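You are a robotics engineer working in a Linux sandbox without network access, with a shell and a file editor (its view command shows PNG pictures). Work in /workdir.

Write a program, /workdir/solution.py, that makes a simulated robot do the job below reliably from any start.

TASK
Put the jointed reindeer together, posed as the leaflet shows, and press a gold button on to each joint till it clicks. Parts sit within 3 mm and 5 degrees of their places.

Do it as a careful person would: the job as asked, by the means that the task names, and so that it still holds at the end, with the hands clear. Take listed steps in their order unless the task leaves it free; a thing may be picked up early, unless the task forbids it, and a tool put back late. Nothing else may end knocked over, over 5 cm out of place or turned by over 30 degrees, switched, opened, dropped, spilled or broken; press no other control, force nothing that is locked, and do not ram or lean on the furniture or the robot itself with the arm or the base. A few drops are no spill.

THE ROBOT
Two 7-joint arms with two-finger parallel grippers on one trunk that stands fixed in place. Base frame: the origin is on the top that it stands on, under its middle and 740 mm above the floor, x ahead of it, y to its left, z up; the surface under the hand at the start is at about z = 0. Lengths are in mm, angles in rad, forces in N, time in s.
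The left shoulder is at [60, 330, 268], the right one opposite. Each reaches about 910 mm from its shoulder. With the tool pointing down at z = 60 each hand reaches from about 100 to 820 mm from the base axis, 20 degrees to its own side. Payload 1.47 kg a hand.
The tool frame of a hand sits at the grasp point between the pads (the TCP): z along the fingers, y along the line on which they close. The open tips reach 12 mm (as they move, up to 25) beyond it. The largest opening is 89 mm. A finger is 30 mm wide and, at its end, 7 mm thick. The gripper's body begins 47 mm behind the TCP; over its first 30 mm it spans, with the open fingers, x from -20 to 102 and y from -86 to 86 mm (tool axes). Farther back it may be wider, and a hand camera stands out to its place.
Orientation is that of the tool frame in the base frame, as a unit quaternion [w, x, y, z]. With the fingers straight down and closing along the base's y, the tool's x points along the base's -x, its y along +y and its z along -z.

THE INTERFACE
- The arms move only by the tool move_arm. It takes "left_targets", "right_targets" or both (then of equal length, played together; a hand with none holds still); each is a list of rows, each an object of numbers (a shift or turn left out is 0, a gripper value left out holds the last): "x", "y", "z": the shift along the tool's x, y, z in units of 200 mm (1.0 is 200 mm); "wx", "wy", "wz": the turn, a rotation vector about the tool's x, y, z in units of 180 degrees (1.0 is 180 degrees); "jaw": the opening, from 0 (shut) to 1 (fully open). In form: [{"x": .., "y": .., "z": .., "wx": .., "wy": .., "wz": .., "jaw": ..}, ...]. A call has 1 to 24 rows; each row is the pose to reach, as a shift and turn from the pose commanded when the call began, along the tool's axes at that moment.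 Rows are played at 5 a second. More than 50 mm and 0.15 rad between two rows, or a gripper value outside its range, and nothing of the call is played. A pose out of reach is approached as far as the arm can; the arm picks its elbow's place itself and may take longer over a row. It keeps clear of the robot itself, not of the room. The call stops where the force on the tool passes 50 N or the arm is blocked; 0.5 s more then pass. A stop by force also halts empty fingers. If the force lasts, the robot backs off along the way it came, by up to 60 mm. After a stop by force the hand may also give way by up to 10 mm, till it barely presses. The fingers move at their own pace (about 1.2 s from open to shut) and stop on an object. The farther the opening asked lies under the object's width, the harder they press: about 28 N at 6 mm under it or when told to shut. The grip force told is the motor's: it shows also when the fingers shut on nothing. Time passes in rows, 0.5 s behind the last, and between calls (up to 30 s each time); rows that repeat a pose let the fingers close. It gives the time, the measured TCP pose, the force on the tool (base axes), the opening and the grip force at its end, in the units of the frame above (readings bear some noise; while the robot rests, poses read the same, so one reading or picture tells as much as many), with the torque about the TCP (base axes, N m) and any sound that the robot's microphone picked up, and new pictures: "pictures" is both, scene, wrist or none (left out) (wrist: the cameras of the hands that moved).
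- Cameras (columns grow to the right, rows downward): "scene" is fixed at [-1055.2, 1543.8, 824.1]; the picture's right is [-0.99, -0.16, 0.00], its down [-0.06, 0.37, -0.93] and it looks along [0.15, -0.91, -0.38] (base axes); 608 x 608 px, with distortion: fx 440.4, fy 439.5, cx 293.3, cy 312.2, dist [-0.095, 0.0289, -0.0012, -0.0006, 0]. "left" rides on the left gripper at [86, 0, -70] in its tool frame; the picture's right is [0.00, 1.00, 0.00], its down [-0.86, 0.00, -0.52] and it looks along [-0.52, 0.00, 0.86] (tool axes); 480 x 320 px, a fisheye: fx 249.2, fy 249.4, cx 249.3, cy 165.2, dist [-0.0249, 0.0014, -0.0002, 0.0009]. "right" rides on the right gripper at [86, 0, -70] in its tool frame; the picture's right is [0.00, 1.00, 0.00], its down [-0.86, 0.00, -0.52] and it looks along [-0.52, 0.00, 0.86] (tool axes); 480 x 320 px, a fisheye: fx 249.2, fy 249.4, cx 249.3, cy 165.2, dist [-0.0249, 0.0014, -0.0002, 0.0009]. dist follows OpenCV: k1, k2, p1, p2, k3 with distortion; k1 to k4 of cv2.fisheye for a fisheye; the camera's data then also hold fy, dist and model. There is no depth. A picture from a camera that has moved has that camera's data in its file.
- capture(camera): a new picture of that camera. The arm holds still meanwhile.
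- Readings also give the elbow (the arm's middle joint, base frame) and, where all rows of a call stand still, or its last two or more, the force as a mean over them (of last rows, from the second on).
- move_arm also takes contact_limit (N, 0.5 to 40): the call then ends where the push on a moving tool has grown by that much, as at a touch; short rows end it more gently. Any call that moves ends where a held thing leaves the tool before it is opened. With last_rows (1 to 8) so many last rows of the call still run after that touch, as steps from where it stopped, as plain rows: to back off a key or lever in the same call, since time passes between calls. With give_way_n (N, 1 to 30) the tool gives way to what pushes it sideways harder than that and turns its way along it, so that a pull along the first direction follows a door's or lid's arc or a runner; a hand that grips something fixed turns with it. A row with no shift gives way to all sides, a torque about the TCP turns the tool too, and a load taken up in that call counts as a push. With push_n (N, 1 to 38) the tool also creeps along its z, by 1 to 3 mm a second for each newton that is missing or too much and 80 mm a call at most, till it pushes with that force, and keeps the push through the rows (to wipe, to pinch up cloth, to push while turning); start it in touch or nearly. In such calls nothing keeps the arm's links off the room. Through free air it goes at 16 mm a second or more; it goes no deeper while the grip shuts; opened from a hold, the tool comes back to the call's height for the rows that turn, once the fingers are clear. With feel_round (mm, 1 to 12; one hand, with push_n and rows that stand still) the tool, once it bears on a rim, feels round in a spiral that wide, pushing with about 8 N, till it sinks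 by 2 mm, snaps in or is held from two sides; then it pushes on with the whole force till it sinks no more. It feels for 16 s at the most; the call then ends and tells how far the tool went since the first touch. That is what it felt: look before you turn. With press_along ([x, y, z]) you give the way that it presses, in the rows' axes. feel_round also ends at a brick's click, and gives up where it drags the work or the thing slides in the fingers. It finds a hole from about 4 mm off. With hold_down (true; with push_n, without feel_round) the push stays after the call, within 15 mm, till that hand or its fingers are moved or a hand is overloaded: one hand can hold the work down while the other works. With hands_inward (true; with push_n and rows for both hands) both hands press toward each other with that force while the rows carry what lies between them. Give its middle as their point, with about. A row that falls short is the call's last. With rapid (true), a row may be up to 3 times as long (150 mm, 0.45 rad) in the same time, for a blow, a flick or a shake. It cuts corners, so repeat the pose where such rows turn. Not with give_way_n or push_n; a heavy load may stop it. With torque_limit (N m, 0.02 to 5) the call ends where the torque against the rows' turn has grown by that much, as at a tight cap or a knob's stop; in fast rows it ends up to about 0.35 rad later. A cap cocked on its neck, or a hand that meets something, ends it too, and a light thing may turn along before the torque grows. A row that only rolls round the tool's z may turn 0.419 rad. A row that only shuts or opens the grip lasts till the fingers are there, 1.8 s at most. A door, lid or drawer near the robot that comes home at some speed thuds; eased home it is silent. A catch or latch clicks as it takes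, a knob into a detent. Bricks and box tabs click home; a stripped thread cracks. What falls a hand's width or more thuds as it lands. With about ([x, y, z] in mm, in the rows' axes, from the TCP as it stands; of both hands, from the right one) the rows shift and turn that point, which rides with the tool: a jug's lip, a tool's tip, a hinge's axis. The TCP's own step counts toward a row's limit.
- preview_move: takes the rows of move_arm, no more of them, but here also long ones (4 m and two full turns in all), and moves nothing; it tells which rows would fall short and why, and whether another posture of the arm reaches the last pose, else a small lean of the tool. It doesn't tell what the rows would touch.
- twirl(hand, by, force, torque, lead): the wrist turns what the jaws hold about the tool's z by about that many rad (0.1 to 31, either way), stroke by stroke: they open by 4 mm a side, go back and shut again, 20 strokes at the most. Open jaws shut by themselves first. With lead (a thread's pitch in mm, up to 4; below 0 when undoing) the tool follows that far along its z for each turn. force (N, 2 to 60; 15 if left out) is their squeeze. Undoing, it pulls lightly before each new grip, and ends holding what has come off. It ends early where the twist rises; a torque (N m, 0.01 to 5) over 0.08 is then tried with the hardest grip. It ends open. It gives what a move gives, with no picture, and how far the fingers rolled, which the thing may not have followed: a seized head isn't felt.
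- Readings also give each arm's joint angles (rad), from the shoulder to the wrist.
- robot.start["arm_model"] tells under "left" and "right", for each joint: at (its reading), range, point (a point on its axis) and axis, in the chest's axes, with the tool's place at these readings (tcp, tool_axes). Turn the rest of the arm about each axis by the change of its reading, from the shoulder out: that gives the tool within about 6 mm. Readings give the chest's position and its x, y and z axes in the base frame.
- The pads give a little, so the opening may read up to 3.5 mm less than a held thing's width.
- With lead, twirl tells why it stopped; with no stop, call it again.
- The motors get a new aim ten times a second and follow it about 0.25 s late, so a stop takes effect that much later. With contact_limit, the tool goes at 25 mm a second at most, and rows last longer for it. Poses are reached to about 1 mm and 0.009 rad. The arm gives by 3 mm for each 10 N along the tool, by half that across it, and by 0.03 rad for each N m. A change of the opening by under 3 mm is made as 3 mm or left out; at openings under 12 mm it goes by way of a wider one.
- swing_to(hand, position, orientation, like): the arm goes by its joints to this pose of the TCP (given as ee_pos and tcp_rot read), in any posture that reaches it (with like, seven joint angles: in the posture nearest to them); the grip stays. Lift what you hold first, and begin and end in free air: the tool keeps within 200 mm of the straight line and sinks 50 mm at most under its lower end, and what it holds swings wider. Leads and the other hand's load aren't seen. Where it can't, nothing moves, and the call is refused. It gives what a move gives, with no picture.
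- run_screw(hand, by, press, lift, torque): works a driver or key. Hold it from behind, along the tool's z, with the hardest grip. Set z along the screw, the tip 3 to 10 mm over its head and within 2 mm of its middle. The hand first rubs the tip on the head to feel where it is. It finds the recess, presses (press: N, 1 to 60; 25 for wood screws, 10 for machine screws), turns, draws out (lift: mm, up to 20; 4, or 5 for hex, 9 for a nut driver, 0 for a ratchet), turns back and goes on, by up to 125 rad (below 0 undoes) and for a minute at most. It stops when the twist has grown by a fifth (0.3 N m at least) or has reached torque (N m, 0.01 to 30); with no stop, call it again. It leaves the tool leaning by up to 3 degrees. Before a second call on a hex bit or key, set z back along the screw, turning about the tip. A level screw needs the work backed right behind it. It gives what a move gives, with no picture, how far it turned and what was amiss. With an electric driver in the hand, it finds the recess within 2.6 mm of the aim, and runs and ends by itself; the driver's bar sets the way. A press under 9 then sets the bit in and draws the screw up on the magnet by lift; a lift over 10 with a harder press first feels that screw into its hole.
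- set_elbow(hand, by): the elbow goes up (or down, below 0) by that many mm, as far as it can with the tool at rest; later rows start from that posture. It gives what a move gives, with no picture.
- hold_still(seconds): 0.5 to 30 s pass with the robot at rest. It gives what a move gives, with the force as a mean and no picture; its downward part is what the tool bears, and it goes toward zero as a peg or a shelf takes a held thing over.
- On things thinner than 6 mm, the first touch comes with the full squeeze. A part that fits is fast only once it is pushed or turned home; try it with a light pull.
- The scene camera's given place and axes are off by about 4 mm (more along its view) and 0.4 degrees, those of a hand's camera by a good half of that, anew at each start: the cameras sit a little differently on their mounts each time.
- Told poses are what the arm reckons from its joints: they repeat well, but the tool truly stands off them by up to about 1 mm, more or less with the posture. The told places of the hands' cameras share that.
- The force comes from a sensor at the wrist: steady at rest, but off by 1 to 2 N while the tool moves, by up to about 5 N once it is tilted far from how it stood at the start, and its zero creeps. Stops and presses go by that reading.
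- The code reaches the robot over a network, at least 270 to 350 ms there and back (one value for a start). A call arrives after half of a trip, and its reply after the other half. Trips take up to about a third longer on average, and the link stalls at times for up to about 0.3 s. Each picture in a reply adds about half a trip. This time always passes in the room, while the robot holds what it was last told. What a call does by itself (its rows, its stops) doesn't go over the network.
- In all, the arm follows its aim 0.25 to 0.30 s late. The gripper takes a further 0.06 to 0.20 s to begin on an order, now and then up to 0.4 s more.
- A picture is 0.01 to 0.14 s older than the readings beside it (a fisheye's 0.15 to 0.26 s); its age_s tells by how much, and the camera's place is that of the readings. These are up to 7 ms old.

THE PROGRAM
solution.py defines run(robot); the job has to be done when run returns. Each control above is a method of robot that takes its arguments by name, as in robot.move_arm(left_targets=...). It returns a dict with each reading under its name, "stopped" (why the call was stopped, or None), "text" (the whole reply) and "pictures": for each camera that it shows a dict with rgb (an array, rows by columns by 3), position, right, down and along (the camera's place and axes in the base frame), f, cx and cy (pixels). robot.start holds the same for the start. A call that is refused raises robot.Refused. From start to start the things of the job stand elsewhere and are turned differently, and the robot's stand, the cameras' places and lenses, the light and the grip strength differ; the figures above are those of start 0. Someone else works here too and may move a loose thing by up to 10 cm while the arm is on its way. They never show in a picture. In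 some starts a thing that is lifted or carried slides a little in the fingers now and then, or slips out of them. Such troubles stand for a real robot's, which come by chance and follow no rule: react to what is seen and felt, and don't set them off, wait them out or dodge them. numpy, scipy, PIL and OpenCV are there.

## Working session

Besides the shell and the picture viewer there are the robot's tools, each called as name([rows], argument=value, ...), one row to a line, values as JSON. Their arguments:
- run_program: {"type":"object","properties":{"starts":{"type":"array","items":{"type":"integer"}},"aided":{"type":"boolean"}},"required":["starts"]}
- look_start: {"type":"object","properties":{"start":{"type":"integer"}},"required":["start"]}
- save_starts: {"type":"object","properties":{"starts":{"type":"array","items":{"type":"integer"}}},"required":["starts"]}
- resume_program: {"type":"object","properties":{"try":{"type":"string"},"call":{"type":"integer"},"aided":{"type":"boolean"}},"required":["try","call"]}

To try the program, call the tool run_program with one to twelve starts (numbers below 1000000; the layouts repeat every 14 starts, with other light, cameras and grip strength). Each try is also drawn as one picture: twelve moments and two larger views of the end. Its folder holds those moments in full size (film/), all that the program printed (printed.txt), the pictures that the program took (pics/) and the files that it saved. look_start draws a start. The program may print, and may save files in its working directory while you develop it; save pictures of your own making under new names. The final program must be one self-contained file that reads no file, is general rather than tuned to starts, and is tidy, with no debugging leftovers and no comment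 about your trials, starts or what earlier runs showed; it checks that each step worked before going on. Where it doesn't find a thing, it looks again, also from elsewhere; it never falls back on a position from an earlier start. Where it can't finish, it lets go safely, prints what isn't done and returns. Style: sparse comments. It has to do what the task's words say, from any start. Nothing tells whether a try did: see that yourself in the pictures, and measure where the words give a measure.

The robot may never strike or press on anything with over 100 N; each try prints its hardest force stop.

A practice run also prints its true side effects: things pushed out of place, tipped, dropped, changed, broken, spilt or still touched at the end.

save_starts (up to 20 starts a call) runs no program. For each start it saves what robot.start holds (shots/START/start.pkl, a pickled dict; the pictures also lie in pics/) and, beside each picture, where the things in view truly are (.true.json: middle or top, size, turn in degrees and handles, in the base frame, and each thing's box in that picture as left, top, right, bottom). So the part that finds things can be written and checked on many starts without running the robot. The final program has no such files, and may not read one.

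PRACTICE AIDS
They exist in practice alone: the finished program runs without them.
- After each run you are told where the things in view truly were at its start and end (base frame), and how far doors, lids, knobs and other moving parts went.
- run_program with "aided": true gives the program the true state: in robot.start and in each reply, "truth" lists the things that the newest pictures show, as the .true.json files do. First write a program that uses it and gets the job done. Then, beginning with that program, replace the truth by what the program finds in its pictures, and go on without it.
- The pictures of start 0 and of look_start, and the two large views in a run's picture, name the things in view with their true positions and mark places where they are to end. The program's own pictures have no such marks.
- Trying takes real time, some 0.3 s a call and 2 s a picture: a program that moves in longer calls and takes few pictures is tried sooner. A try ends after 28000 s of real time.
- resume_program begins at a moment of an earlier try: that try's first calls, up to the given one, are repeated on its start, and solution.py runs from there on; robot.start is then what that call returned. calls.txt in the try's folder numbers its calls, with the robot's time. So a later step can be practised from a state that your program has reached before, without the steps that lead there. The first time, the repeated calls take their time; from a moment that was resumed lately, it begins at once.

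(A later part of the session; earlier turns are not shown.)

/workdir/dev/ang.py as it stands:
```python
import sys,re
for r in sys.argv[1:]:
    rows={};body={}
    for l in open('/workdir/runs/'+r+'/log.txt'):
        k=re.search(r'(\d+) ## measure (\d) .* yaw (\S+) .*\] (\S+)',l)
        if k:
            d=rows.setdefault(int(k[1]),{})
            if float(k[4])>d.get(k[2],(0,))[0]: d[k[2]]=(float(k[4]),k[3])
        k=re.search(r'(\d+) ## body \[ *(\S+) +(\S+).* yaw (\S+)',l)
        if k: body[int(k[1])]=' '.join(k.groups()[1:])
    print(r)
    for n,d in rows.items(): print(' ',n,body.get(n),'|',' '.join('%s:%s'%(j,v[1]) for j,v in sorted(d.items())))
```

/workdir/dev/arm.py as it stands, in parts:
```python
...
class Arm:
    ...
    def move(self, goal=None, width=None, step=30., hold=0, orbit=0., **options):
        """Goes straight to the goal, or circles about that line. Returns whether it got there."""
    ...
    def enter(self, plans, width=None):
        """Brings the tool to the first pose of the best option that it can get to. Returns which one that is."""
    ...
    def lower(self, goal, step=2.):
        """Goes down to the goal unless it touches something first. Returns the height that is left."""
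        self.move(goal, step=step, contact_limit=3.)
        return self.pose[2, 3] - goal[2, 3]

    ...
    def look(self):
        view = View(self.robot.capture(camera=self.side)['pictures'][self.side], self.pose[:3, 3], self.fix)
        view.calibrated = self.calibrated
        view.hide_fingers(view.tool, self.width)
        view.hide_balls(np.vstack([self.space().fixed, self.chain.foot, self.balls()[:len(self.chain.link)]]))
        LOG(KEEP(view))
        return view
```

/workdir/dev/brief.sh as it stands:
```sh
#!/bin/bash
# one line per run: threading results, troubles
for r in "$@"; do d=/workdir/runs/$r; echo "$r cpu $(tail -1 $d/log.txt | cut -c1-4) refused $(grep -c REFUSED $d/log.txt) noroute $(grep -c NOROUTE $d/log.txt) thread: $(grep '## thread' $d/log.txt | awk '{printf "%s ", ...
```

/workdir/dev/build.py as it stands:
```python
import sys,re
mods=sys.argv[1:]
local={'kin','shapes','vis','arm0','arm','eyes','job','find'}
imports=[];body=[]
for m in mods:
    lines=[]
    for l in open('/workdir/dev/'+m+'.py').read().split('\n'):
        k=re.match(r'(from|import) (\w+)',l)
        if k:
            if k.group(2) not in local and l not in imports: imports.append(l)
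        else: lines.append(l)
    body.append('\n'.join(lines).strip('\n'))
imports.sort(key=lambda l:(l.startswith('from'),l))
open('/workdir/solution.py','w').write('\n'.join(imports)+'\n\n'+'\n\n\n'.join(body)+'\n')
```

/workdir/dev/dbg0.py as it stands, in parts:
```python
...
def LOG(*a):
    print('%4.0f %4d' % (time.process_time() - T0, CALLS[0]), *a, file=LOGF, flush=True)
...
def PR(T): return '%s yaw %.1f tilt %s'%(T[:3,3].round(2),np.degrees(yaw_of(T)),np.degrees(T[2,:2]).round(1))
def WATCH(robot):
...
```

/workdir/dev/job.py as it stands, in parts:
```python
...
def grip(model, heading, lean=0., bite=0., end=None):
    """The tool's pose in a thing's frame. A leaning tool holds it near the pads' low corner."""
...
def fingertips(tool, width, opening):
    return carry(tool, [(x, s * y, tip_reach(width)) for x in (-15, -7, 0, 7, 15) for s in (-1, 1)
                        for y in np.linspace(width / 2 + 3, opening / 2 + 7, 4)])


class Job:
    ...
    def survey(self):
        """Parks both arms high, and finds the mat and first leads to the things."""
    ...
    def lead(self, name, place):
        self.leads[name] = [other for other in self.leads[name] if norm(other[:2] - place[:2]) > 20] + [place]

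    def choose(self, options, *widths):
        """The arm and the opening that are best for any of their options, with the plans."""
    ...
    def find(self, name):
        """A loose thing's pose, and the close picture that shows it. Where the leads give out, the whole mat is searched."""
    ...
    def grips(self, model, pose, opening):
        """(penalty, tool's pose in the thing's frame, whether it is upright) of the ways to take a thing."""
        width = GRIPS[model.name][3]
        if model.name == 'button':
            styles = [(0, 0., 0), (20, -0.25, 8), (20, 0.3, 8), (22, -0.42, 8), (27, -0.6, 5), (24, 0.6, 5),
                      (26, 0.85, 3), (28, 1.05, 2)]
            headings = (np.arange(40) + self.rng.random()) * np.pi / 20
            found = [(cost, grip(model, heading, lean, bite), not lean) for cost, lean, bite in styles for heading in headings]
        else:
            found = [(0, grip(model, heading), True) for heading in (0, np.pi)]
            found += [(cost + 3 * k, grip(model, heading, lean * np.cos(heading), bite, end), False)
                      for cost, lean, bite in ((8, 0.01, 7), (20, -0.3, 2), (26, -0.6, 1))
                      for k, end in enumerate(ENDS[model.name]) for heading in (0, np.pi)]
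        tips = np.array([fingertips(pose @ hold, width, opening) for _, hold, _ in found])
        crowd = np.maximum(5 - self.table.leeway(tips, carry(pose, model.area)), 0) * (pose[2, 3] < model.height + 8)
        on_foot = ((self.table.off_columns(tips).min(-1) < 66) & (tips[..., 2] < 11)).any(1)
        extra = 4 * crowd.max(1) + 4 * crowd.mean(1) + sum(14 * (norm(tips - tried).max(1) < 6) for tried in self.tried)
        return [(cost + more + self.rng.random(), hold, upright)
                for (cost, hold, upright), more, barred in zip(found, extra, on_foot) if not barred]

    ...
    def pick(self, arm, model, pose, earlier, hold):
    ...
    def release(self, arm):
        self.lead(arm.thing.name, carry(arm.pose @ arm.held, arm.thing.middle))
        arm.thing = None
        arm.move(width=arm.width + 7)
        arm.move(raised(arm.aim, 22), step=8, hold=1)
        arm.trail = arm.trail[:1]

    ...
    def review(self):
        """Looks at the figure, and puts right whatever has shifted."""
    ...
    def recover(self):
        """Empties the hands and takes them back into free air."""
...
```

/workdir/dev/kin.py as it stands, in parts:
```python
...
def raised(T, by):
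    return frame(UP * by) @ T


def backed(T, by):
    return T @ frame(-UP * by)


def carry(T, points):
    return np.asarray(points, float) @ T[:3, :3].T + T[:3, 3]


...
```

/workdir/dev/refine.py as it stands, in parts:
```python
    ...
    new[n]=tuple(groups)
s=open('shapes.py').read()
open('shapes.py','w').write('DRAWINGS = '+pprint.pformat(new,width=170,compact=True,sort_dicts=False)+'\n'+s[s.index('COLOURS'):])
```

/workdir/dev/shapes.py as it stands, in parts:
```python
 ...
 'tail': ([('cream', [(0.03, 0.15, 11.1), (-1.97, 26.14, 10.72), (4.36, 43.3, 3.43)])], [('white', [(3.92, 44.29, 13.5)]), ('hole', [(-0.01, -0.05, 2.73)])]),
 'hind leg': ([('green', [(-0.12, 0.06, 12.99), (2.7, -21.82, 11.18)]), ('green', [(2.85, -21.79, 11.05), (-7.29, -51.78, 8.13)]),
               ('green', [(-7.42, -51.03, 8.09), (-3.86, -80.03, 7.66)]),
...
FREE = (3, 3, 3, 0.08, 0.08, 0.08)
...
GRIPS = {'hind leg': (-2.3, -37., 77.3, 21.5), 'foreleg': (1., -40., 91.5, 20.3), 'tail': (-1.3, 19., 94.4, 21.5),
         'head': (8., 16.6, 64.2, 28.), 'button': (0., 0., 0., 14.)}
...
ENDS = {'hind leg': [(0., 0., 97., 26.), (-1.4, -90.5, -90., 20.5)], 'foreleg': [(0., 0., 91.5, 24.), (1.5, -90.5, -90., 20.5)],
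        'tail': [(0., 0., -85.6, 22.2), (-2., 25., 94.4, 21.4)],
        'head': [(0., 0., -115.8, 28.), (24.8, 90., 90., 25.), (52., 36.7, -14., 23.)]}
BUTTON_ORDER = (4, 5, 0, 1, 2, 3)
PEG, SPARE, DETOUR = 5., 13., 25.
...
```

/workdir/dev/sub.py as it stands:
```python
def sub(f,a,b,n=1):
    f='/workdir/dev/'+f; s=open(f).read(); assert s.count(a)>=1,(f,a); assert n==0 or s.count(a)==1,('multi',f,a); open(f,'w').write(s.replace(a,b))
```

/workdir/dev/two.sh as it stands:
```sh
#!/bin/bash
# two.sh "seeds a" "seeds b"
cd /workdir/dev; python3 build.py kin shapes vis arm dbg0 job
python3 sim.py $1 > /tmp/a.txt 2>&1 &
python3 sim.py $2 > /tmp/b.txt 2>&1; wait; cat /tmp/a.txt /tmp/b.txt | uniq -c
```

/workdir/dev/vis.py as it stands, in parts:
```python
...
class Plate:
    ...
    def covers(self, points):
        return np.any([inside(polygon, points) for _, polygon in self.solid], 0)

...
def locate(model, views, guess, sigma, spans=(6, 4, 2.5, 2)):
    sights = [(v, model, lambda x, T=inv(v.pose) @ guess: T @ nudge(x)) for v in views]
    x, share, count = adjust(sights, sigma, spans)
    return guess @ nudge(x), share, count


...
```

```bash
cd /workdir/dev; python3 - <<'EOF'
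from sub import sub
sub('shapes.py', "(24.8, 90., 90., 25.)", "(12., 24.8, 64.2, 28.)")
EOF
cat > e12.py <<'EOF'
from job import *
def run(robot):
    WATCH(robot)
    job = Job(robot); job.survey(); job.review()
    for name in ('head', 'foreleg', 'hind leg', 'tail'):
        model = job.models[name]
        for k, end in enumerate(ENDS[name]):
            for lean, bite in ((0.01, 7), (-0.3, 2), (-0.6, 1)):
                try:
                    pose, view = job.find(name); job.lead(name, carry(pose, model.middle))
                    holds = [grip(model, h, lean * np.cos(h), bite, end) for h in (0, np.pi)]
                    arm, plans, w = job.choose(lambda arm, _: [(0, [backed(pose @ h, 22), pose @ h]) for h in holds], GRIPS[name][3] + SPARE)
                    hold = holds[arm.enter(plans, w)]
                    job.pick(arm, model, pose, view, hold)
                    v = arm.look(); guess = v.tool @ arm.held
                    P, share, _ = locate(model, [v], guess, FREE, (14, 10, 8, 6, 4, 3, 2))
                    LOG('## END', name, k, lean, arm.width, PR(inv(guess) @ P), round(share, 2))
                    goal = raised(pose @ inv(arm.held), 0.3)
                    arm.move(raised(goal, 22)); arm.trail.append(arm.aim); arm.lower(goal, 3.); job.release(arm)
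                except Trouble as t:
                    LOG('## END', name, k, lean, t); job.recover()
EOF
python3 build.py kin shapes vis arm dbg0 job e12; cd ..; grep -n "look\|found button" runs/025_start8/log.txt | awk '$3>=485 && $3<=515' | cut -c1-150; grep -E "^(49[0-9]|50[0-9]) snap" runs/025_start8/truth.txt | grep -v "13" | cut -c1-60 | tr '\n' ';'
```

```text
955:  87  494 look
969:  87  494 ## found button 0.85 [   9.18 -220.51    8.3 ] yaw 0.0 tilt [ 0. -0.]
975:  91  499 look
990:  96  509 look
1006:  97  512 look
1022:  99  515 look
1036:  99  515 ## found button 0.84 [  20.81 -258.62    8.3 ] yaw 0.0 tilt [ 0. -0.]
490 snap button [9.0, -221.0, 5.0] -123.0 [14.0, 14.0, 10.0];490 snap button [21.0, -259.0, 5.0] -80.0 [14.0, 14.0, 10.0];491 snap button [9.0, -221.0, 5.0] -123.0 [14.0, 14.0, 10.0];491 snap button [21.0, -259.0, 5.0] -80.0 [14.0, 14.0, 10.0];492 snap button [9.0, -221.0, 5.0] -123.0 [14.0, 14.0, 10.0];492 snap button [21.0, -259.0, 5.0] -80.0 [14.0, 14.0, 10.0];493 snap button [9.0, -221.0, 5.0] -123.0 [14.0, 14.0, 10.0];493 snap button [21.0, -259.0, 5.0] -80.0 [14.0, 14.0, 10.0];494 snap button [9.0, -221.0, 5.0] -123.0 [14.0, 14.0, 10.0];494 snap button [21.0, -259.0, 5.0] -80.0 [14.0, 14.0, 10.0];495 snap button [9.0, -221.0, 5.0] -123.0 [14.0, 14.0, 10.0];495 snap button [21.0, -259.0, 5.0] -80.0 [14.0, 14.0, 10.0];496 snap button [9.0, -221.0, 5.0] -123.0 [14.0, 14.0, 10.0];496 snap button [21.0, -259.0, 5.0] -80.0 [14.0, 14.0, 10.0];497 snap button [9.0, -221.0, 5.0] -123.0 [14.0, 14.0, 10.0];497 snap button [21.0, -259.0, 5.0] -80.0 [14.0, 14.0, 10.0];498 snap button [37.0, -140.0, 5.0] -121.0 [14.0, 14.0, 10.0;498 snap button [21.0, -259.0, 5.0] -80.0 [14.0, 14.0, 10.0];499 snap button [37.0, -140.0, 5.0] -121.0 [14.0, 14.0, 10.0;499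 snap button [21.0, -259.0, 5.0] -80.0 [14.0, 14.0, 10.0];500 snap button [37.0, -140.0, 5.0] -121.0 [14.0, 14.0, 10.0;500 snap button [21.0, -259.0, 5.0] -80.0 [14.0, 14.0, 10.0];501 snap button [37.0, -140.0, 5.0] -121.0 [14.0, 14.0, 10.0;501 snap button [21.0, -259.0, 5.0] -80.0 [14.0, 14.0, 10.0];502 snap button [37.0, -140.0, 5.0] -121.0 [14.0, 14.0, 10.0;502 snap button [21.0, -259.0, 5.0] -80.0 [14.0, 14.0, 10.0];503 snap button [37.0, -140.0, 5.0] -121.0 [14.0, 14.0, 10.0;503 snap button [21.0, -259.0, 5.0] -80.0 [14.0, 14.0, 10.0];504 snap button [37.0, -140.0, 5.0] -121.0 [14.0, 14.0, 10.0;504 snap button [21.0, -259.0, 5.0] -80.0 [14.0, 14.0, 10.0];505 snap button [37.0, -140.0, 5.0] -121.0 [14.0, 14.0, 10.0;505 snap button [21.0, -259.0, 5.0] -80.0 [14.0, 14.0, 10.0];506 snap button [37.0, -140.0, 5.0] -121.0 [14.0, 14.0, 10.0;506 snap button [21.0, -259.0, 5.0] -80.0 [14.0, 14.0, 10.0];507 snap button [37.0, -140.0, 5.0] -121.0 [14.0, 14.0, 10.0;507 snap button [21.0, -259.0, 5.0] -80.0 [14.0, 14.0, 10.0];508 snap button [37.0, -140.0, 5.0] -121.0 [14.0, 14.0, 10.0;508 snap button [21.0, -259.0, 5.0] -80.0 [14.0, 14.0, 10.0];509 snap button [37.0, -140.0, 5.0] -121.0 [14.0, 14.0, 10.0;509 snap button [21.0, -259.0, 5.0] -80.0 [14.0, 14.0, 10.0];
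```

run_program(starts=[10], aided=true)

```text
start 10: the program ran to its end; ended at 786 s after 460 calls; force stops 0; side effects: none; picture: runs/026_start10/film.png
truly, at the start (base frame, mm): reindeer body middle [192.0, -23.0, 7.0], turned -91.0 degrees; reindeer hind leg middle [305.0, 335.0, 14.0], turned -109.0 degrees; reindeer hind leg middle [267.0, 228.0, 14.0], turned -109.0 degrees; reindeer foreleg middle [285.0, 281.0, 14.0], turned -109.0 degrees; reindeer foreleg middle [247.0, 174.0, 14.0], turned -109.0 degrees; reindeer tail middle [204.0, -204.0, 14.0], turned -85.0 degrees; reindeer head middle [228.0, -298.0, 14.0], turned -85.0 degrees; snap button middle [32.0, -131.0, 5.0], turned -70.0 degrees; snap button middle [164.0, 278.0, 5.0], turned -112.0 degrees; snap button middle [47.0, -176.0, 5.0], turned -73.0 degrees; snap button middle [140.0, 242.0, 5.0], turned -115.0 degrees; snap button middle [75.0, -222.0, 5.0], turned -99.0 degrees; snap button middle [27.0, 210.0, 5.0], turned -115.0 degrees; leaflet middle [506.0, -10.0, 131.0], turned -90.0 degrees; ribbed rest middle [221.0, -258.0, 6.0], turned 5.0 degrees; ribbed rest middle [276.0, 255.0, 6.0], turned -19.0 degrees
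truly, at the end (base frame, mm): reindeer body middle [208.0, -15.0, 7.0], turned -91.0 degrees; reindeer hind leg middle [304.0, 332.0, 14.0], turned -113.0 degrees; reindeer hind leg middle [267.0, 228.0, 14.0], turned -109.0 degrees; reindeer foreleg middle [285.0, 281.0, 14.0], turned -109.0 degrees; reindeer foreleg middle [243.0, 165.0, 14.0], turned -118.0 degrees; reindeer tail middle [205.0, -202.0, 14.0], turned -84.0 degrees; reindeer head middle [219.0, -297.0, 14.0], turned -96.0 degrees; snap button middle [32.0, -131.0, 5.0], turned -70.0 degrees; snap button middle [47.0, -176.0, 5.0], turned -73.0 degrees; snap button middle [75.0, -222.0, 5.0], turned -99.0 degrees; ribbed rest middle [221.0, -258.0, 6.0], turned 5.0 degrees; ribbed rest middle [276.0, 255.0, 6.0], turned -19.0 degrees; leaflet middle [506.0, -10.0, 131.0], turned -90.0 degrees
```

```bash
cd /workdir/runs; grep "## END" 026_start10/log.txt | cut -c1-150
```

```text
  33   73 ## END head 0 0.01 out of reach
  33   76 ## END head 0 -0.3 out of reach
  34   79 ## END head 0 -0.6 out of reach
  36   91 ## END head 1 0.01 the fingers met something
  43  116 ## END head 1 -0.3 28.0 [ 0.05 -0.09 -0.23] yaw -0.0 tilt [ 0.1 -0. ] 0.96
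  48  137 ## END head 1 -0.6 28.0 [0.41 0.38 0.05] yaw 0.0 tilt [ 0.2 -0.1] 0.93
  51  158 ## END head 2 0.01 25.2 [-0.17  0.36 -0.39] yaw -0.2 tilt [0.3 0.2] 1.0
  55  179 ## END head 2 -0.3 stopped in row 2 (right hand): the held thing left the tool; the commanded pose is now the measured one
  57  184 ## END head 2 -0.6 out of reach
  59  202 ## END foreleg 0 0.01 23.6 [-0.14 -1.27 -0.8 ] yaw 0.3 tilt [ 0.1 -0.2] 0.97
  60  219 ## END foreleg 0 -0.3 23.6 [ 0.05  0.41 -0.36] yaw 0.4 tilt [0.2 0.2] 0.99
  61  226 ## END foreleg 0 -0.6 out of reach
  63  240 ## END foreleg 1 0.01 19.6 [ 0.47  1.17 -0.5 ] yaw 0.3 tilt [-0.3 -0.1] 0.95
  64  262 ## END foreleg 1 -0.3 19.6 [10.8  -0.64 -2.21] yaw -6.5 tilt [-0.1 -1. ] 0.99
  65  269 ## END foreleg 1 -0.6 out of reach
  66  283 ## END hind leg 0 0.01 25.2 [ 0.02  0.02 -0.69] yaw -0.2 tilt [ 0.5 -0.2] 0.98
  71  304 ## END hind leg 0 -0.3 25.2 [ 0.09  0.26 -0.56] yaw -0.6 tilt [ 0.8 -0. ] 0.98
  72  311 ## END hind leg 0 -0.6 out of reach
  77  329 ## END hind leg 1 0.01 20.0 [ 5.4   0.26 -0.76] yaw -3.0 tilt [-0.6 -0. ] 0.95
  78  348 ## END hind leg 1 -0.3 20.0 [ 0.97  0.5  -0.39] yaw -0.3 tilt [-0.1 -0.2] 0.99
  79  355 ## END hind leg 1 -0.6 out of reach
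  81  373 ## END tail 0 0.01 21.6 [ 0.24  0.64 -0.06] yaw 0.4 tilt [0.6 0.1] 0.94
  82  396 ## END tail 0 -0.3 21.6 [0.13 0.12 0.39] yaw 0.0 tilt [-0.2  0.3] 0.72
  83  405 ## END tail 0 -0.6 out of reach
  84  421 ## END tail 1 0.01 21.2 [ 0.05 -0.44 -0.08] yaw -0.0 tilt [-0.4  0.2] 1.0
  86  439 ## END tail 1 -0.3 21.2 [-0.18 -0.17  0.1 ] yaw 0.8 tilt [ 0.6 -0.4] 1.0
  87  456 ## END tail 1 -0.6 21.2 [-0.08  0.27  0.14] yaw -0.0 tilt [0.1 0.3] 1.0
```

```bash
cd /workdir/dev; python3 - <<'EOF'
from sub import sub
sub('shapes.py', """(-2., 25., 94.4, 21.4)],
        'head': [(0., 0., -115.8, 28.), (12., 24.8, 64.2, 28.), (52., 36.7, -14., 23.)]}""", """(-2., 25., 94.4, 21.4)], 'head': [(0., 0., -115.8, 28.), (12., 24.8, 64.2, 28.)]}""")
sub('job.py', """for k, end in enumerate(ENDS[model.name]) for heading in (0, np.pi)]
""", """for k, end in enumerate(ENDS[model.name]) for heading in (0, np.pi)]
            found = [way for way in found if not model.covers(fingertips(way[1], width + 3, opening)).any()]
""")
EOF
bash two.sh "12 14 15 16" "8 17 18 19"
```

```text
      1 --- seed 12
      1 The reindeer is finished.
      1     calls 537 snaps 12 cpu 107
      1 --- seed 14
      1 The reindeer is finished.
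      1     calls 484 snaps 12 cpu 107
      1 --- seed 15
      1 The reindeer is finished.
      1     calls 480 snaps 12 cpu 87
      1 --- seed 16
      8 Trying again: out of reach
      1 Not done: button on the hind leg, button on the hind leg, button on the foreleg, button on the foreleg
      1     calls 423 snaps 4 cpu 105
      1 --- seed 8
      1 The reindeer is finished.
      1     calls 545 snaps 12 cpu 107
      1 --- seed 17
      1 The reindeer is finished.
      1     calls 461 snaps 12 cpu 89
      1 --- seed 18
      3 Trying again: out of reach
      1 The reindeer is finished.
      1     calls 668 snaps 12 cpu 125
      1 --- seed 19
      1 The reindeer is finished.
      1     calls 457 snaps 12 cpu 55
```

run_program(starts=[12,9,11,13,20,22], aided=true)

```text
start 12: the program ran to its end; ended at 993 s after 562 calls; force stops 0; side effects: none; picture: runs/027_start12/film.png
truly, at the start (base frame, mm): reindeer body middle [147.0, 11.0, 7.0], turned -56.0 degrees; reindeer hind leg middle [260.0, 346.0, 14.0], turned -115.0 degrees; reindeer hind leg middle [212.0, 242.0, 14.0], turned -115.0 degrees; reindeer foreleg middle [236.0, 294.0, 14.0], turned -115.0 degrees; reindeer foreleg middle [188.0, 190.0, 14.0], turned -115.0 degrees; reindeer tail middle [236.0, -202.0, 14.0], turned -119.0 degrees; reindeer head middle [202.0, -293.0, 14.0], turned -119.0 degrees; leaflet middle [521.0, -47.0, 131.0], turned -91.0 degrees; ribbed rest middle [219.0, -257.0, 6.0], turned -29.0 degrees; ribbed rest middle [224.0, 268.0, 6.0], turned -25.0 degrees
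truly, at the end (base frame, mm): reindeer body middle [220.0, 27.0, 7.0], turned -55.0 degrees; reindeer hind leg middle [135.0, 56.0, 6.0], turned -77.0 degrees; reindeer hind leg middle [158.0, 12.0, 6.0], turned -56.0 degrees; reindeer foreleg middle [184.0, -26.0, 6.0], turned -57.0 degrees; reindeer foreleg middle [217.0, -65.0, 6.0], turned -33.0 degrees; reindeer tail middle [199.0, 109.0, 6.0], turned -7.0 degrees; reindeer head middle [317.0, -18.0, 6.0], turned -64.0 degrees; snap button middle [218.0, -4.0, 13.0], turned -132.0 degrees; snap button middle [198.0, 91.0, 13.0], turned -176.0 degrees; snap button middle [240.0, -31.0, 13.0], turned -2.0 degrees; snap button middle [270.0, -12.0, 13.0], turned -99.0 degrees; snap button middle [191.0, 34.0, 13.0], turned 91.0 degrees; snap button middle [174.0, 64.0, 13.0], turned 59.0 degrees; ribbed rest middle [224.0, 268.0, 6.0], turned -25.0 degrees; ribbed rest middle [219.0, -257.0, 6.0], turned -29.0 degrees; leaflet middle [521.0, -47.0, 131.0], turned -91.0 degrees
The reindeer is finished.

start 9: the program ran to its end; ended at 840 s after 457 calls; force stops 0; side effects: none; picture: runs/027_start9/film.png
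truly, at the start (base frame, mm): reindeer body middle [212.0, -362.0, 7.0], turned -119.0 degrees; reindeer hind leg middle [140.0, -7.0, 14.0], turned -75.0 degrees; reindeer hind leg middle [170.0, -117.0, 14.0], turned -75.0 degrees; reindeer foreleg middle [154.0, -63.0, 14.0], turned -75.0 degrees; reindeer foreleg middle [185.0, -173.0, 14.0], turned -75.0 degrees; reindeer tail middle [191.0, -579.0, 14.0], turned -75.0 degrees; reindeer head middle [231.0, -668.0, 14.0], turned -75.0 degrees; snap button middle [-6.0, -467.0, 5.0], turned -128.0 degrees; snap button middle [-15.0, -194.0, 5.0], turned -75.0 degrees; snap button middle [80.0, -656.0, 5.0], turned -76.0 degrees; snap button middle [-7.0, -605.0, 5.0], turned -102.0 degrees; ribbed rest middle [217.0, -630.0, 6.0], turned 15.0 degrees; leaflet middle [509.0, -341.0, 131.0], turned -85.0 degrees
truly, at the end (base frame, mm): reindeer body middle [286.0, -379.0, 7.0], turned -118.0 degrees; reindeer hind leg middle [245.0, -331.0, 6.0], turned -118.0 degrees; reindeer hind leg middle [275.0, -290.0, 6.0], turned -141.0 degrees; reindeer foreleg middle [202.0, -419.0, 6.0], turned -95.0 degrees; reindeer foreleg middle [222.0, -372.0, 6.0], turned -118.0 degrees; reindeer tail middle [350.0, -323.0, 6.0], turned -69.0 degrees; reindeer head middle [289.0, -486.0, 6.0], turned -129.0 degrees; snap button middle [257.0, -391.0, 13.0], turned -8.0 degrees; snap button middle [279.0, -350.0, 13.0], turned -75.0 degrees; snap button middle [333.0, -331.0, 13.0], turned -47.0 degrees; snap button middle [273.0, -441.0, 13.0], turned 53.0 degrees; snap button middle [243.0, -422.0, 13.0], turned 108.0 degrees; snap button middle [299.0, -321.0, 13.0], turned 148.0 degrees; leaflet middle [509.0, -341.0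, 131.0], turned -85.0 degrees; gift tag bundle middle [237.0, 375.0, 11.0], turned -86.0 degrees; red mailer right lid wing middle [253.0, 494.0, 1.0], turned to 0.0 degrees (shut 90.0, open 0.0)
truly, parts that move: red mailer right back ear turns from 90 (shut) to 0 (open) degrees: 0 at the start, 0 to 0 on the way, 0 at the end; red mailer right inner wall turns from 90 (shut) to 0 (open) degrees: 0 at the start, 0 to 0 on the way, 0 at the end; red mailer right wall top turns from 90 (shut) to 0 (open) degrees: 0 at the start, 0 to 0 on the way, 0 at the end; red mailer right lid wing turns from 90 (shut) to 0 (open) degrees: 0 at the start, 0 to 0 on the way, 0 at the end; red mailer right outer wall turns from 90 (shut) to 0 (open) degrees: -0 at the start, -0 to -0 on the way, -0 at the end; red mailer tuck flap turns from 90 (shut) to 0 (open) degrees: -0 at the start, -0 to -0 on the way, -0 at the end
The reindeer is finished.

start 11: the program ran to its end; ended at 856 s after 497 calls; force stops 0; side effects: none; picture: runs/027_start11/film.png
truly, at the start (base frame, mm): reindeer body middle [203.0, -359.0, 7.0], turned -78.0 degrees; reindeer hind leg middle [216.0, -49.0, 14.0], turned -56.0 degrees; reindeer hind leg middle [280.0, -143.0, 14.0], turned -56.0 degrees; reindeer foreleg middle [248.0, -97.0, 14.0], turned -56.0 degrees; reindeer foreleg middle [311.0, -191.0, 14.0], turned -56.0 degrees; reindeer tail middle [281.0, -547.0, 14.0], turned -112.0 degrees; reindeer head middle [259.0, -641.0, 14.0], turned -112.0 degrees; snap button middle [126.0, -460.0, 5.0], turned -60.0 degrees; snap button middle [-13.0, -512.0, 5.0], turned -76.0 degrees; snap button middle [-11.0, -210.0, 5.0], turned -68.0 degrees; snap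 button middle [150.0, -596.0, 5.0], turned -118.0 degrees; ribbed rest middle [263.0, -120.0, 6.0], turned 34.0 degrees; ribbed rest middle [271.0, -603.0, 6.0], turned -22.0 degrees; leaflet middle [508.0, -448.0, 131.0], turned -85.0 degrees
truly, at the end (base frame, mm): reindeer body middle [277.0, -385.0, 7.0], turned -92.0 degrees; reindeer hind leg middle [219.0, -360.0, 6.0], turned -93.0 degrees; reindeer hind leg middle [227.0, -310.0, 6.0], turned -115.0 degrees; reindeer foreleg middle [220.0, -458.0, 6.0], turned -69.0 degrees; reindeer foreleg middle [217.0, -407.0, 6.0], turned -93.0 degrees; reindeer tail middle [309.0, -307.0, 6.0], turned -43.0 degrees; reindeer head middle [328.0, -480.0, 6.0], turned -103.0 degrees; snap button middle [263.0, -328.0, 13.0], turned 123.0 degrees; snap button middle [258.0, -444.0, 13.0], turned 106.0 degrees; snap button middle [257.0, -409.0, 13.0], turned 105.0 degrees; snap button middle [294.0, -447.0, 13.0], turned -38.0 degrees; snap button middle [259.0, -363.0, 13.0], turned -55.0 degrees; snap button middle [298.0, -321.0, 13.0], turned -131.0 degrees; gift tag bundle middle [237.0, 375.0, 11.0], turned -86.0 degrees; leaflet middle [508.0, -448.0, 131.0], turned -85.0 degrees; red mailer right lid wing middle [253.0, 494.0, 1.0], turned to 0.0 degrees (shut 90.0, open 0.0)
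truly, parts that move: red mailer right lid wing turns from 90 (shut) to 0 (open) degrees: 0 at the start, 0 to 0 on the way, 0 at the end; red mailer tuck flap turns from 90 (shut) to 0 (open) degrees: -0 at the start, -0 to -0 on the way, -0 at the end; red mailer right back ear turns from 90 (shut) to 0 (open) degrees: 0 at the start, 0 to 0 on the way, 0 at the end; red mailer right inner wall turns from 90 (shut) to 0 (open) degrees: 0 at the start, 0 to 0 on the way, 0 at the end; red mailer right wall top turns from 90 (shut) to 0 (open) degrees: 0 at the start, 0 to 0 on the way, 0 at the end; red mailer right outer wall turns from 90 (shut) to 0 (open) degrees: -0 at the start, -0 to -0 on the way, -0 at the end; red mailer lid turns from 90 (shut) to 0 (open) degrees: -0 at the start, -0 to -0 on the way, -0 at the end
The reindeer is finished.

start 13: the program ran to its end; ended at 884 s after 509 calls; force stops 0; side effects: none; picture: runs/027_start13/film.png
truly, at the start (base frame, mm): reindeer body middle [206.0, -375.0, 7.0], turned -101.0 degrees; reindeer hind leg middle [229.0, -34.0, 14.0], turned -98.0 degrees; reindeer hind leg middle [212.0, -147.0, 14.0], turned -98.0 degrees; reindeer foreleg middle [220.0, -91.0, 14.0], turned -98.0 degrees; reindeer foreleg middle [203.0, -204.0, 14.0], turned -98.0 degrees; reindeer tail middle [234.0, -562.0, 14.0], turned -98.0 degrees; reindeer head middle [235.0, -660.0, 14.0], turned -98.0 degrees; snap button middle [86.0, -520.0, 5.0], turned -87.0 degrees; snap button middle [114.0, -218.0, 5.0], turned -72.0 degrees; snap button middle [8.0, -507.0, 5.0], turned -65.0 degrees; snap button middle [9.0, -237.0, 5.0], turned -86.0 degrees; snap button middle [17.0, -663.0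, 5.0], turned -77.0 degrees; ribbed rest middle [238.0, -620.0, 6.0], turned -8.0 degrees; ribbed rest middle [215.0, -119.0, 6.0], turned -8.0 degrees; leaflet middle [518.0, -335.0, 131.0], turned -89.0 degrees
truly, at the end (base frame, mm): reindeer body middle [273.0, -383.0, 7.0], turned -101.0 degrees; reindeer hind leg middle [219.0, -350.0, 6.0], turned -101.0 degrees; reindeer hind leg middle [234.0, -302.0, 6.0], turned -122.0 degrees; reindeer foreleg middle [205.0, -447.0, 6.0], turned -77.0 degrees; reindeer foreleg middle [209.0, -396.0, 6.0], turned -101.0 degrees; reindeer tail middle [317.0, -311.0, 6.0], turned -52.0 degrees; reindeer head middle [308.0, -484.0, 6.0], turned -110.0 degrees; snap button middle [279.0, -447.0, 13.0], turned -177.0 degrees; snap button middle [258.0, -358.0, 13.0], turned -133.0 degrees; snap button middle [303.0, -323.0, 13.0], turned 55.0 degrees; snap button middle [249.0, -403.0, 13.0], turned 94.0 degrees; snap button middle [244.0, -438.0, 13.0], turned -107.0 degrees; snap button middle [267.0, -324.0, 13.0], turned 133.0 degrees; gift tag bundle middle [237.0, 375.0, 11.0], turned -86.0 degrees; leaflet middle [518.0, -335.0, 131.0], turned -89.0 degrees; red mailer right lid wing middle [253.0, 494.0, 1.0], turned to 0.0 degrees (shut 90.0, open 0.0)
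truly, parts that move: red mailer right lid wing turns from 90 (shut) to 0 (open) degrees: 0 at the start, 0 to 0 on the way, 0 at the end; red mailer right back ear turns from 90 (shut) to 0 (open) degrees: 0 at the start, 0 to 0 on the way, 0 at the end; red mailer right inner wall turns from 90 (shut) to 0 (open) degrees: 0 at the start, 0 to 0 on the way, 0 at the end; red mailer right wall top turns from 90 (shut) to 0 (open) degrees: 0 at the start, 0 to 0 on the way, 0 at the end; red mailer right outer wall turns from 90 (shut) to 0 (open) degrees: -0 at the start, -0 to -0 on the way, -0 at the end; red mailer tuck flap turns from 90 (shut) to 0 (open) degrees: -0 at the start, -0 to -0 on the way, -0 at the end
Trying again: the button is not where it was
The reindeer is finished.

start 20: the program ran to its end; ended at 984 s after 556 calls; force stops 0; side effects: none; picture: runs/027_start20/film.png
truly, at the start (base frame, mm): reindeer body middle [208.0, 11.0, 7.0], turned -98.0 degrees; reindeer hind leg middle [191.0, 385.0, 14.0], turned -85.0 degrees; reindeer hind leg middle [201.0, 272.0, 14.0], turned -85.0 degrees; reindeer foreleg middle [196.0, 328.0, 14.0], turned -85.0 degrees; reindeer foreleg middle [205.0, 214.0, 14.0], turned -85.0 degrees; reindeer tail middle [253.0, -197.0, 14.0], turned -115.0 degrees; reindeer head middle [227.0, -290.0, 14.0], turned -115.0 degrees; snap button middle [71.0, 189.0, 5.0], turned -54.0 degrees; snap button middle [95.0, -182.0, 5.0], turned -53.0 degrees; snap button middle [90.0, -257.0, 5.0], turned -89.0 degrees; leaflet middle [511.0, -23.0, 131.0], turned -94.0 degrees; ribbed rest middle [198.0, 300.0, 6.0], turned 5.0 degrees; ribbed rest middle [241.0, -253.0, 6.0], turned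 -25.0 degrees
truly, at the end (base frame, mm): reindeer body middle [206.0, 10.0, 7.0], turned -98.0 degrees; reindeer hind leg middle [151.0, 40.0, 6.0], turned -99.0 degrees; reindeer hind leg middle [164.0, 89.0, 6.0], turned -121.0 degrees; reindeer foreleg middle [141.0, -58.0, 6.0], turned -73.0 degrees; reindeer foreleg middle [143.0, -6.0, 6.0], turned -98.0 degrees; reindeer tail middle [246.0, 84.0, 6.0], turned -49.0 degrees; reindeer head middle [246.0, -90.0, 5.0], turned -107.0 degrees; snap button middle [197.0, 68.0, 13.0], turned -77.0 degrees; snap button middle [183.0, -12.0, 13.0], turned 5.0 degrees; snap button middle [215.0, -54.0, 13.0], turned 12.0 degrees; snap button middle [180.0, -47.0, 13.0], turned -140.0 degrees; snap button middle [233.0, 71.0, 13.0], turned 152.0 degrees; snap button middle [189.0, 34.0, 13.0], turned -111.0 degrees; ribbed rest middle [241.0, -252.0, 6.0], turned -25.0 degrees; ribbed rest middle [198.0, 300.0, 6.0], turned 5.0 degrees; leaflet middle [511.0, -23.0, 131.0], turned -94.0 degrees
Trying again: the button is not where it was
The reindeer is finished.

start 22: the program ran to its end; ended at 1365 s after 757 calls; force stops 0; side effects: pressed on wallx+ with the arm or base; picture: runs/027_start22/film.png
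truly, at the start (base frame, mm): reindeer body middle [214.0, -5.0, 7.0], turned -62.0 degrees; reindeer hind leg middle [268.0, 360.0, 14.0], turned -83.0 degrees; reindeer hind leg middle [282.0, 247.0, 14.0], turned -83.0 degrees; reindeer foreleg middle [274.0, 303.0, 14.0], turned -83.0 degrees; reindeer foreleg middle [288.0, 190.0, 14.0], turned -83.0 degrees; reindeer tail middle [182.0, -182.0, 14.0], turned -97.0 degrees; reindeer head middle [186.0, -279.0, 14.0], turned -97.0 degrees; snap button middle [70.0, -113.0, 5.0], turned -123.0 degrees; snap button middle [4.0, 163.0, 5.0], turned -58.0 degrees; snap button middle [9.0, -221.0, 5.0], turned -123.0 degrees; snap button middle [13.0, 117.0, 5.0], turned -63.0 degrees; snap button middle [21.0, -259.0, 5.0], turned -80.0 degrees; snap button middle [157.0, 166.0, 5.0], turned -99.0 degrees; leaflet middle [509.0, -15.0, 131.0], turned -88.0 degrees; ribbed rest middle [278.0, 275.0, 6.0], turned 7.0 degrees; ribbed rest middle [187.0, -239.0, 6.0], turned -7.0 degrees
truly, at the end (base frame, mm): reindeer body middle [211.0, -6.0, 7.0], turned -64.0 degrees; reindeer hind leg middle [148.0, -10.0, 6.0], turned -66.0 degrees; reindeer hind leg middle [132.0, 36.0, 6.0], turned -86.0 degrees; reindeer foreleg middle [168.0, -54.0, 6.0], turned -64.0 degrees; reindeer foreleg middle [194.0, -97.0, 6.0], turned -42.0 degrees; reindeer tail middle [203.0, 78.0, 6.0], turned -14.0 degrees; reindeer head middle [298.0, -69.0, 6.0], turned -78.0 degrees; snap button middle [172.0, 38.0, 13.0], turned -95.0 degrees; snap button middle [184.0, 5.0, 13.0], turned 57.0 degrees; snap button middle [254.0, -53.0, 13.0], turned -171.0 degrees; snap button middle [221.0, -67.0, 13.0], turned 2.0 degrees; snap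 button middle [200.0, 60.0, 13.0], turned -52.0 degrees; snap button middle [204.0, -36.0, 13.0], turned -8.0 degrees; ribbed rest middle [278.0, 275.0, 6.0], turned 7.0 degrees; ribbed rest middle [187.0, -240.0, 6.0], turned -7.0 degrees; leaflet middle [509.0, -15.0, 131.0], turned -88.0 degrees
Trying again: stopped (right hand): the arm was blocked (upper arm on something outside); the commanded pose is now the measured one
Trying again: the arm fell short
Trying again: the button did not click
Trying again: the button did not click
Trying again: the button did not click
The reindeer is finished.
```

```bash
cd /workdir/runs; bash ../dev/brief.sh 027_*; for k in 16 18; do grep -B1 TROUBLE /tmp/fake/$k/log.txt | grep found | head -4 | cut -c1-100; done
```

```text
027_start11 cpu   84 refused 4 noroute 0 thread: 0.5 0.7 0.6 0.4 0.3 0.3 1.4 1.6 1.5 0.8 1.7 1.4 
 176 ## held -0.15  2.19 -0.02 yaw 0.2 tilt -0.3 -0.1 1.0
 202 ## held  0.08 -2.8  -0.05 yaw -0.2 tilt  0.1 -0.  0.98
 321 ## held -0.23  0.72 -0.   yaw -0.0 tilt -0.  0. 0.52
  489 275.68 -385.4 -91.6 | 0:-0.7 1:-0.7 2:-0.6 3:-0.8 4:0.1 5:-1.2
027_start12 cpu   98 refused 10 noroute 3 thread: 0.3 -0.2 0.3 0.9 0.3 0.6 1.3 1.3 1.0 1.7 1.8 1.6 
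 366 ## held -0.91  0.42 -0.   yaw -0.0 tilt -0. -0. 0.54
 494 ## held -0.43  0.21  0.   yaw 0.0 tilt 0. 0. 0.54
  551 220.48 26.15 -54.9 | 0:0.7 1:-0.4 2:-1.2 3:-1.6 4:-0.6 5:0.4
027_start13 cpu   90 refused 2 noroute 0 thread: 0.2 0.7 0.3 0.5 1.0 0.3 1.5 1.8 1.3 1.2 1.3 1.3 
 240 ## TROUBLE the button is not where it was
 100 ## held -1.49  1.58 -0.01 yaw 4.6 tilt  0.1 -0.1 0.99
 162 ## held  0.35  4.06 -0.12 yaw -1.0 tilt -0.1  0.  1.0
  502 271.76 -382.63 -101.0 | 0:1.0 1:1.2 2:0.9 3:0.5 4:0.3 5:0.7
027_start20 cpu   94 refused 12 noroute 1 thread: 0.7 0.9 0.5 0.6 0.8 8.9 0.2 1.0 1.5 1.6 1.8 1.9 1.8 
 317 ## TROUBLE the button is not where it was
 168 ## held  0.18  2.22 -0.02 yaw -0.6 tilt 0.2 0.1 1.0
  542 204.76 9.74 -98.1 | 0:-0.4 1:0.0 2:0.5 3:1.4 4:0.4 5:0.7
027_start22 cpu  172 refused 10 noroute 13 thread: 0.5 -0.0 0.3 0.7 -0.1 0.2 1.2 2.1 1.2 1.3 1.4 0.4 1.4 2.2 2.1 
 328 ## TROUBLE stopped (right hand): the arm was blocked (upper arm on something outside); the commanded pose is now the measured one
 359 ## TROUBLE the arm fell short
 434 ## TROUBLE the button did not click
 552 ## TROUBLE the button did not click
 593 ## TROUBLE the button did not click
 424 ## held -0.68 -2.72  0.   yaw 0.0 tilt 0. 0. 0.81
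 542 ## held  1.9  -0.15 -0.   yaw -0.0 tilt  0. -0. 0.44
  745 209.64 -7.68 -64.0 | 0:1.0 1:-0.8 2:0.6 3:-0.8 4:2.4 5:-3.8
027_start9 cpu   77 refused 1 noroute 0 thread: 0.5 0.2 0.1 0.8 0.5 0.3 1.4 1.6 1.4 1.3 1.3 1.4 
  452 285.49 -378.43 -118.4 | 0:-0.2 1:0.6 2:0.9 3:0.4 4:0.7 5:-0.5
  59  314 ## found button 0.91 [ -10.54 -290.75    8.3 ] yaw 0.0 tilt [-0.  0.]
  64  327 ## found button 0.92 [ -10.55 -290.81    8.3 ] yaw 0.0 tilt [0. 0.]
  69  342 ## found button 0.91 [ -10.52 -290.84    8.3 ] yaw 0.0 tilt [0. 0.]
  76  358 ## found button 0.91 [ -10.52 -290.73    8.3 ] yaw 0.0 tilt [0. 0.]
  98  565 ## found button 0.92 [ -18.65 -365.08    8.3 ] yaw 0.0 tilt [0. 0.]
 104  579 ## found button 0.91 [ -18.71 -365.24    8.3 ] yaw 0.0 tilt [0. 0.]
 110  593 ## found button 0.91 [ -18.67 -365.15    8.3 ] yaw 0.0 tilt [-0. -0.]
```

```bash
cd /workdir/runs; grep "## mat" 027_start22/log.txt; awk '$2>=318 && $2<=332' 027_start22/log.txt | grep -v "seen\|measure" | cut -c6-230; echo; awk '$2>=350 && $2<=360' 027_start22/log.txt | grep -v "seen\|measure" | cut -c6-330
```

```text
   7   22 ## mat [ -36. -408.] [384. 452.] [4.525956731813295, 4.932940463970978] 0.33167831772090534
 318 right swing [ 479. -200. 1005.] [ 2.69 -0.89 -0.71  1.18 -0.08 -0.33  1.85] dq 0.23 clr 85 time: 598.5
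 319 right swing [-126. -214.  995.] [ 2.56 -0.75  0.02  1.6   0.29  0.18  1.97] dq 0.09 clr 84 time: 600.5
 320 right swing [-446. -474.  523.] [ 2.42 -0.6   0.75  2.01  0.67  0.69  2.1 ] dq 0.05 clr 39 time: 602.4
 321 right swing [ -71. -211.   87.] [ 1.79 -0.56  0.97  2.84  0.18  1.15  2.45] dq 0.03 clr 35 time: 605.1
 322 right move [ -74.7 -219.8   87.5] err [-0.7  0.1  0.7] f [ 0.  -0.7 -0.4] w 70.4 clr 32 time: 607.2
 323 look
 323 ## found button 0.8 [   8.82 -220.03    8.3 ] yaw 0.0 tilt [-0.  0.]
 324 right move [ -70.9 -210.6   87.5] err [-0.  -0.2 -0.5] f [-0.1 -0.9  0. ] w 70.4 clr 35 time: 615.9
 324 plans [(22.8, 8), (24.5, 8)]
 325 right swing [-170. -169.  104.] [ 1.98 -0.58  0.88  2.85  0.06  0.74  2.14] dq 0.03 clr 37 time: 620.0
 326 right swing [-303. -121.  324.] [ 2.28 -0.77  0.4   2.93 -0.04 -0.11  1.5 ] dq 0.04 clr 39 time: 622.0
 327 right swing [-201. -158.  576.] [ 2.58 -0.96 -0.09  3.   -0.14 -0.95  0.87] dq 0.03 clr 50 time: 624.1
 329 right move [-216.8 -114.1  618.3] err [-0.  -0.2 -0.2] f [-0.2 -0.7  0.1] w 70.4 clr 45 time: 629.4 / hardest press of base, trunk or arm so far: 194 N / stops so far: 1
 329 plans [(3.3, 8), (3.4, 8), (3.4, 32), (3.6, 0)]
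 330 right swing [-301. -278.  808.] [ 1.82 -0.52  0.91  2.09  0.39 -1.28  1.14] dq 0.01 clr 54 time: 634.0 / hardest press of base, trunk or arm so far: 194 N / stops so far: 1
 331 right swing [-234. -417.  943.] [ 1.61 -0.4   1.33  1.41  0.46 -1.3   1.33] dq 0.01 clr 68 time: 635.8 / hardest press of base, trunk or arm so far: 194 N / stops so far: 1
 332 right swing [ -26. -404. 1013.] [ 1.4  -0.28  1.74  0.73  0.53 -1.32  1.52] dq 0.05 clr 38 time: 637.6 / hardest press of base, trunk or arm so far: 194 N / stops so far: 1

 350 look
 350 ## found button 0.76 [   8.98 -220.12    8.3 ] yaw 0.0 tilt [ 0. -0.]
 351 right move [ -71.  -210.8   87.5] err [ 0.4 -0.3  0.4] f [-0.2 -0.9 -0.1] w 70.4 clr 53 time: 677.1 / hardest press of base, trunk or arm so far: 194 N / stops so far: 1
 351 plans [(37.5, 8)]
 352 right swing [-251. -181.  546.] [ 2.45 -1.03  0.    2.41  0.67  0.84  1.17] dq 3.56 clr 44 time: 687.3 / hardest press of base, trunk or arm so far: 194 N / stops so far: 1
 353 right swing [-216. -231.  820.] [ 2.04 -0.62 -0.06  1.94 -1.14 -1.09 -2.21] dq 0.08 clr 67 time: 690.3 / hardest press of base, trunk or arm so far: 194 N / stops so far: 1
 354 right swing [  23. -143.  958.] [ 2.31 -0.66 -0.26  1.93 -0.2  -0.95 -2.03] dq 0.06 clr 83 time: 692.4 / hardest press of base, trunk or arm so far: 194 N / stops so far: 1
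 355 right swing [222. -17. 835.] [ 1.95 -0.59 -0.35  2.13  0.3  -1.   -2.01] dq 0.04 clr 79 time: 694.8 / hardest press of base, trunk or arm so far: 194 N / stops so far: 1
 356 right swing [341.  88. 516.] [ 2.16 -0.51 -0.63  2.35  1.03 -0.86 -2.17] dq 0.15 clr 108 time: 696.8 / hardest press of base, trunk or arm so far: 194 N / stops so far: 1
 357 right swing [289.   5. 201.] [ 2.37 -0.44 -0.91  2.58  1.76 -0.72 -2.33] dq 0.08 clr 104 time: 699.6 / hardest press of base, trunk or arm so far: 194 N / stops so far: 1
 358 right swing [ 138. -167.   49.] [ 2.58 -0.37 -1.19  2.8   2.49 -0.58 -2.49] dq 0.02 clr 60 time: 701.4 / hardest press of base, trunk or arm so far: 194 N / stops so far: 1
 359 right move [   9.  -220.1   49.5] err [31.9 12.4  0.5] f [-0.2 -0.4  0. ] w 88.8 clr 7 time: 703.0 / right hand out of reach, approached as far as the arm can: row 4 (row 4: the arm would meet the robot's body; short by 6.0 mm and 0.0 rad) / hardest press of base, trunk or arm so far: 194 N / stops so far: 1
 359 ## TROUBLE the arm fell short
 360 right move [  40.9 -207.7   70. ] err [-0.2  0.4 -0.2] f [-0.2 -0.7 -0.3] w 88.8 clr 8 time: 704.5 / hardest press of base, trunk or arm so far: 194 N / stops so far: 1
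```

```bash
cd /workdir/runs; awk '($2>=412 && $2<=446)||($2>=530 && $2<=600)' 027_start22/log.txt | grep -E "## (held|push|thread|TROUBLE|pick)|heard" | cut -c6-200; python3 ../dev/ang.py 027_start22 | tail -22
```

```text
 418 ## held [-0.02  0.33 -0.  ] yaw -0.0 tilt [0. 0.] 1.0
 424 ## held [-0.68 -2.72  0.  ] yaw 0.0 tilt [0. 0.] 0.81
 428 ## thread 0 0 2.1 [0.77 0.93]
 429 ## push [-1.32  2.22  1.6 ] [-1.6 -2.9 12.2] False
 430 ## push [-0.22  3.82  0.8 ] [-1.7 -2.6 17. ] False
 431 ## push [ 0.08  4.72 -0.2 ] [-1.9 -0.9 17.2] False
 432 ## push [-0.22  5.12 -2.7 ] [-2.4 -1.  19. ] False
 433 ## push [ 0.28  5.52 -2.9 ] [-4.9 -4.2 28.8] False
 434 ## TROUBLE the button did not click
 534 ## held [ 0.03  0.06 -0.  ] yaw -0.0 tilt [-0. -0.] 0.82
 542 ## held [ 1.9  -0.15 -0.  ] yaw -0.0 tilt [ 0. -0.] 0.44
 546 ## thread 0 0 1.4 [ 0.18 -0.43]
 547 ## push [ 1.01 -2.79  0.8 ] [-2.   1.6  9.8] False
 548 ## push [ 1.61 -3.59  0.4 ] [-1.3  2.3 12. ] False
 549 ## push [ 1.71 -3.99 -0.8 ] [-1.4  3.7 16.2] False
 550 ## push [ 1.91 -4.09 -1.6 ] [-1.9  3.6 19.7] False
 551 ## push [ 2.11 -4.49 -1.7 ] [-3.   5.  24.4] False
 552 ## TROUBLE the button did not click
 576 ## pick button [ 0.24  0.11 -0.  ] yaw -0.0 tilt [ 0. -0.] 0.99 [ 0.    0.   19.16] yaw 90.3 tilt [0. 0.]
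 583 ## held [ 0.2   0.91 -0.  ] yaw 0.0 tilt [ 0. -0.] 0.7
 586 ## held [ 0.08  0.36 -0.  ] yaw -0.0 tilt [-0.  0.] 0.62
 590 ## thread 0 0 0.4 [ 0.01 -0.56]
 591 ## push [ 0.9  -0.67 -0.2 ] [-1.2  4.4 10.6] False
 592 ## push [ 0.6  -1.67 -2.3 ] [-6.  13.3 36. ] False
 593 ## TROUBLE the button did not click
  164 212.9 -6.34 -62.0 | 3:-0.6
  189 213.41 -6.48 -62.2 | 4:1.0
  243 213.08 -6.81 -62.2 | 5:0.1
  247 212.88 -6.61 -62.3 | 0:1.1 1:0.5 2:0.6 3:-0.5 4:1.3 5:0.2
  314 212.97 -5.83 -62.3 | 0:1.2 1:0.4 2:0.6 3:-0.4 4:1.7 5:0.2
  340 212.84 -6.22 -62.4 | 0:1.2 1:0.4 2:0.5 3:-0.4 4:1.6 5:0.3
  344 212.51 -5.92 -62.4 | 0:1.3 1:0.3 2:0.5 3:-0.5 4:1.6 5:0.3
  365 213.36 -6.82 -62.5 | 0:1.2 1:0.5 2:0.6 3:-0.4 4:1.6 5:0.3
  369 213.05 -6.62 -62.4 | 0:1.1 1:0.5 2:0.5 3:-0.4 4:1.4 5:0.3
  446 212.9 -9.89 -62.7 | 0:0.2 1:-0.2 2:0.1 3:-0.8 4:2.0 5:0.4
  449 212.4 -9.53 -62.6 | 0:-0.0 1:-0.4 2:0.0 3:-0.9 4:1.4 5:0.4
  478 211.46 -8.6 -62.6 | 0:0.0 1:-0.3 2:-0.0 3:-0.7 4:1.4 5:0.1
  514 212.11 -10.75 -62.7 | 0:-0.1 1:-0.5 2:-0.1 3:-0.9 4:1.7 5:0.3
  564 211.37 -9.74 -62.5 | 0:-0.1 1:-0.5 2:0.4 3:-0.7 4:1.6 5:-0.1
  567 211.28 -8.68 -62.5 | 0:-0.2 1:-0.5 2:0.2 3:-0.7 4:1.5 5:-0.1
  605 211.31 -8.37 -63.5 | 0:0.6 1:-0.5 2:2.0 3:1.1 4:2.3 5:-2.6
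  609 211. -7.97 -63.5 | 0:0.7 1:-0.6 2:2.0 3:1.3 4:2.6 5:-2.5
  640 210.5 -8.33 -63.9 | 0:1.2 1:-0.7 2:2.6 3:1.8 4:2.4 5:-3.6
  655 210.57 -8.02 -63.9 | 0:1.1 1:-0.7 2:-0.1 3:1.8 4:2.5 5:-3.8
  689 209.12 -7.01 -64.2 | 0:1.2 1:-0.8 2:0.6 3:2.5 4:2.2 5:-3.6
  705 209.57 -6.95 -64.3 | 0:1.2 1:-0.9 2:0.7 3:-0.5 4:2.5 5:-3.7
  745 209.64 -7.68 -64.0 | 0:1.0 1:-0.8 2:0.6 3:-0.8 4:2.4 5:-3.8
```

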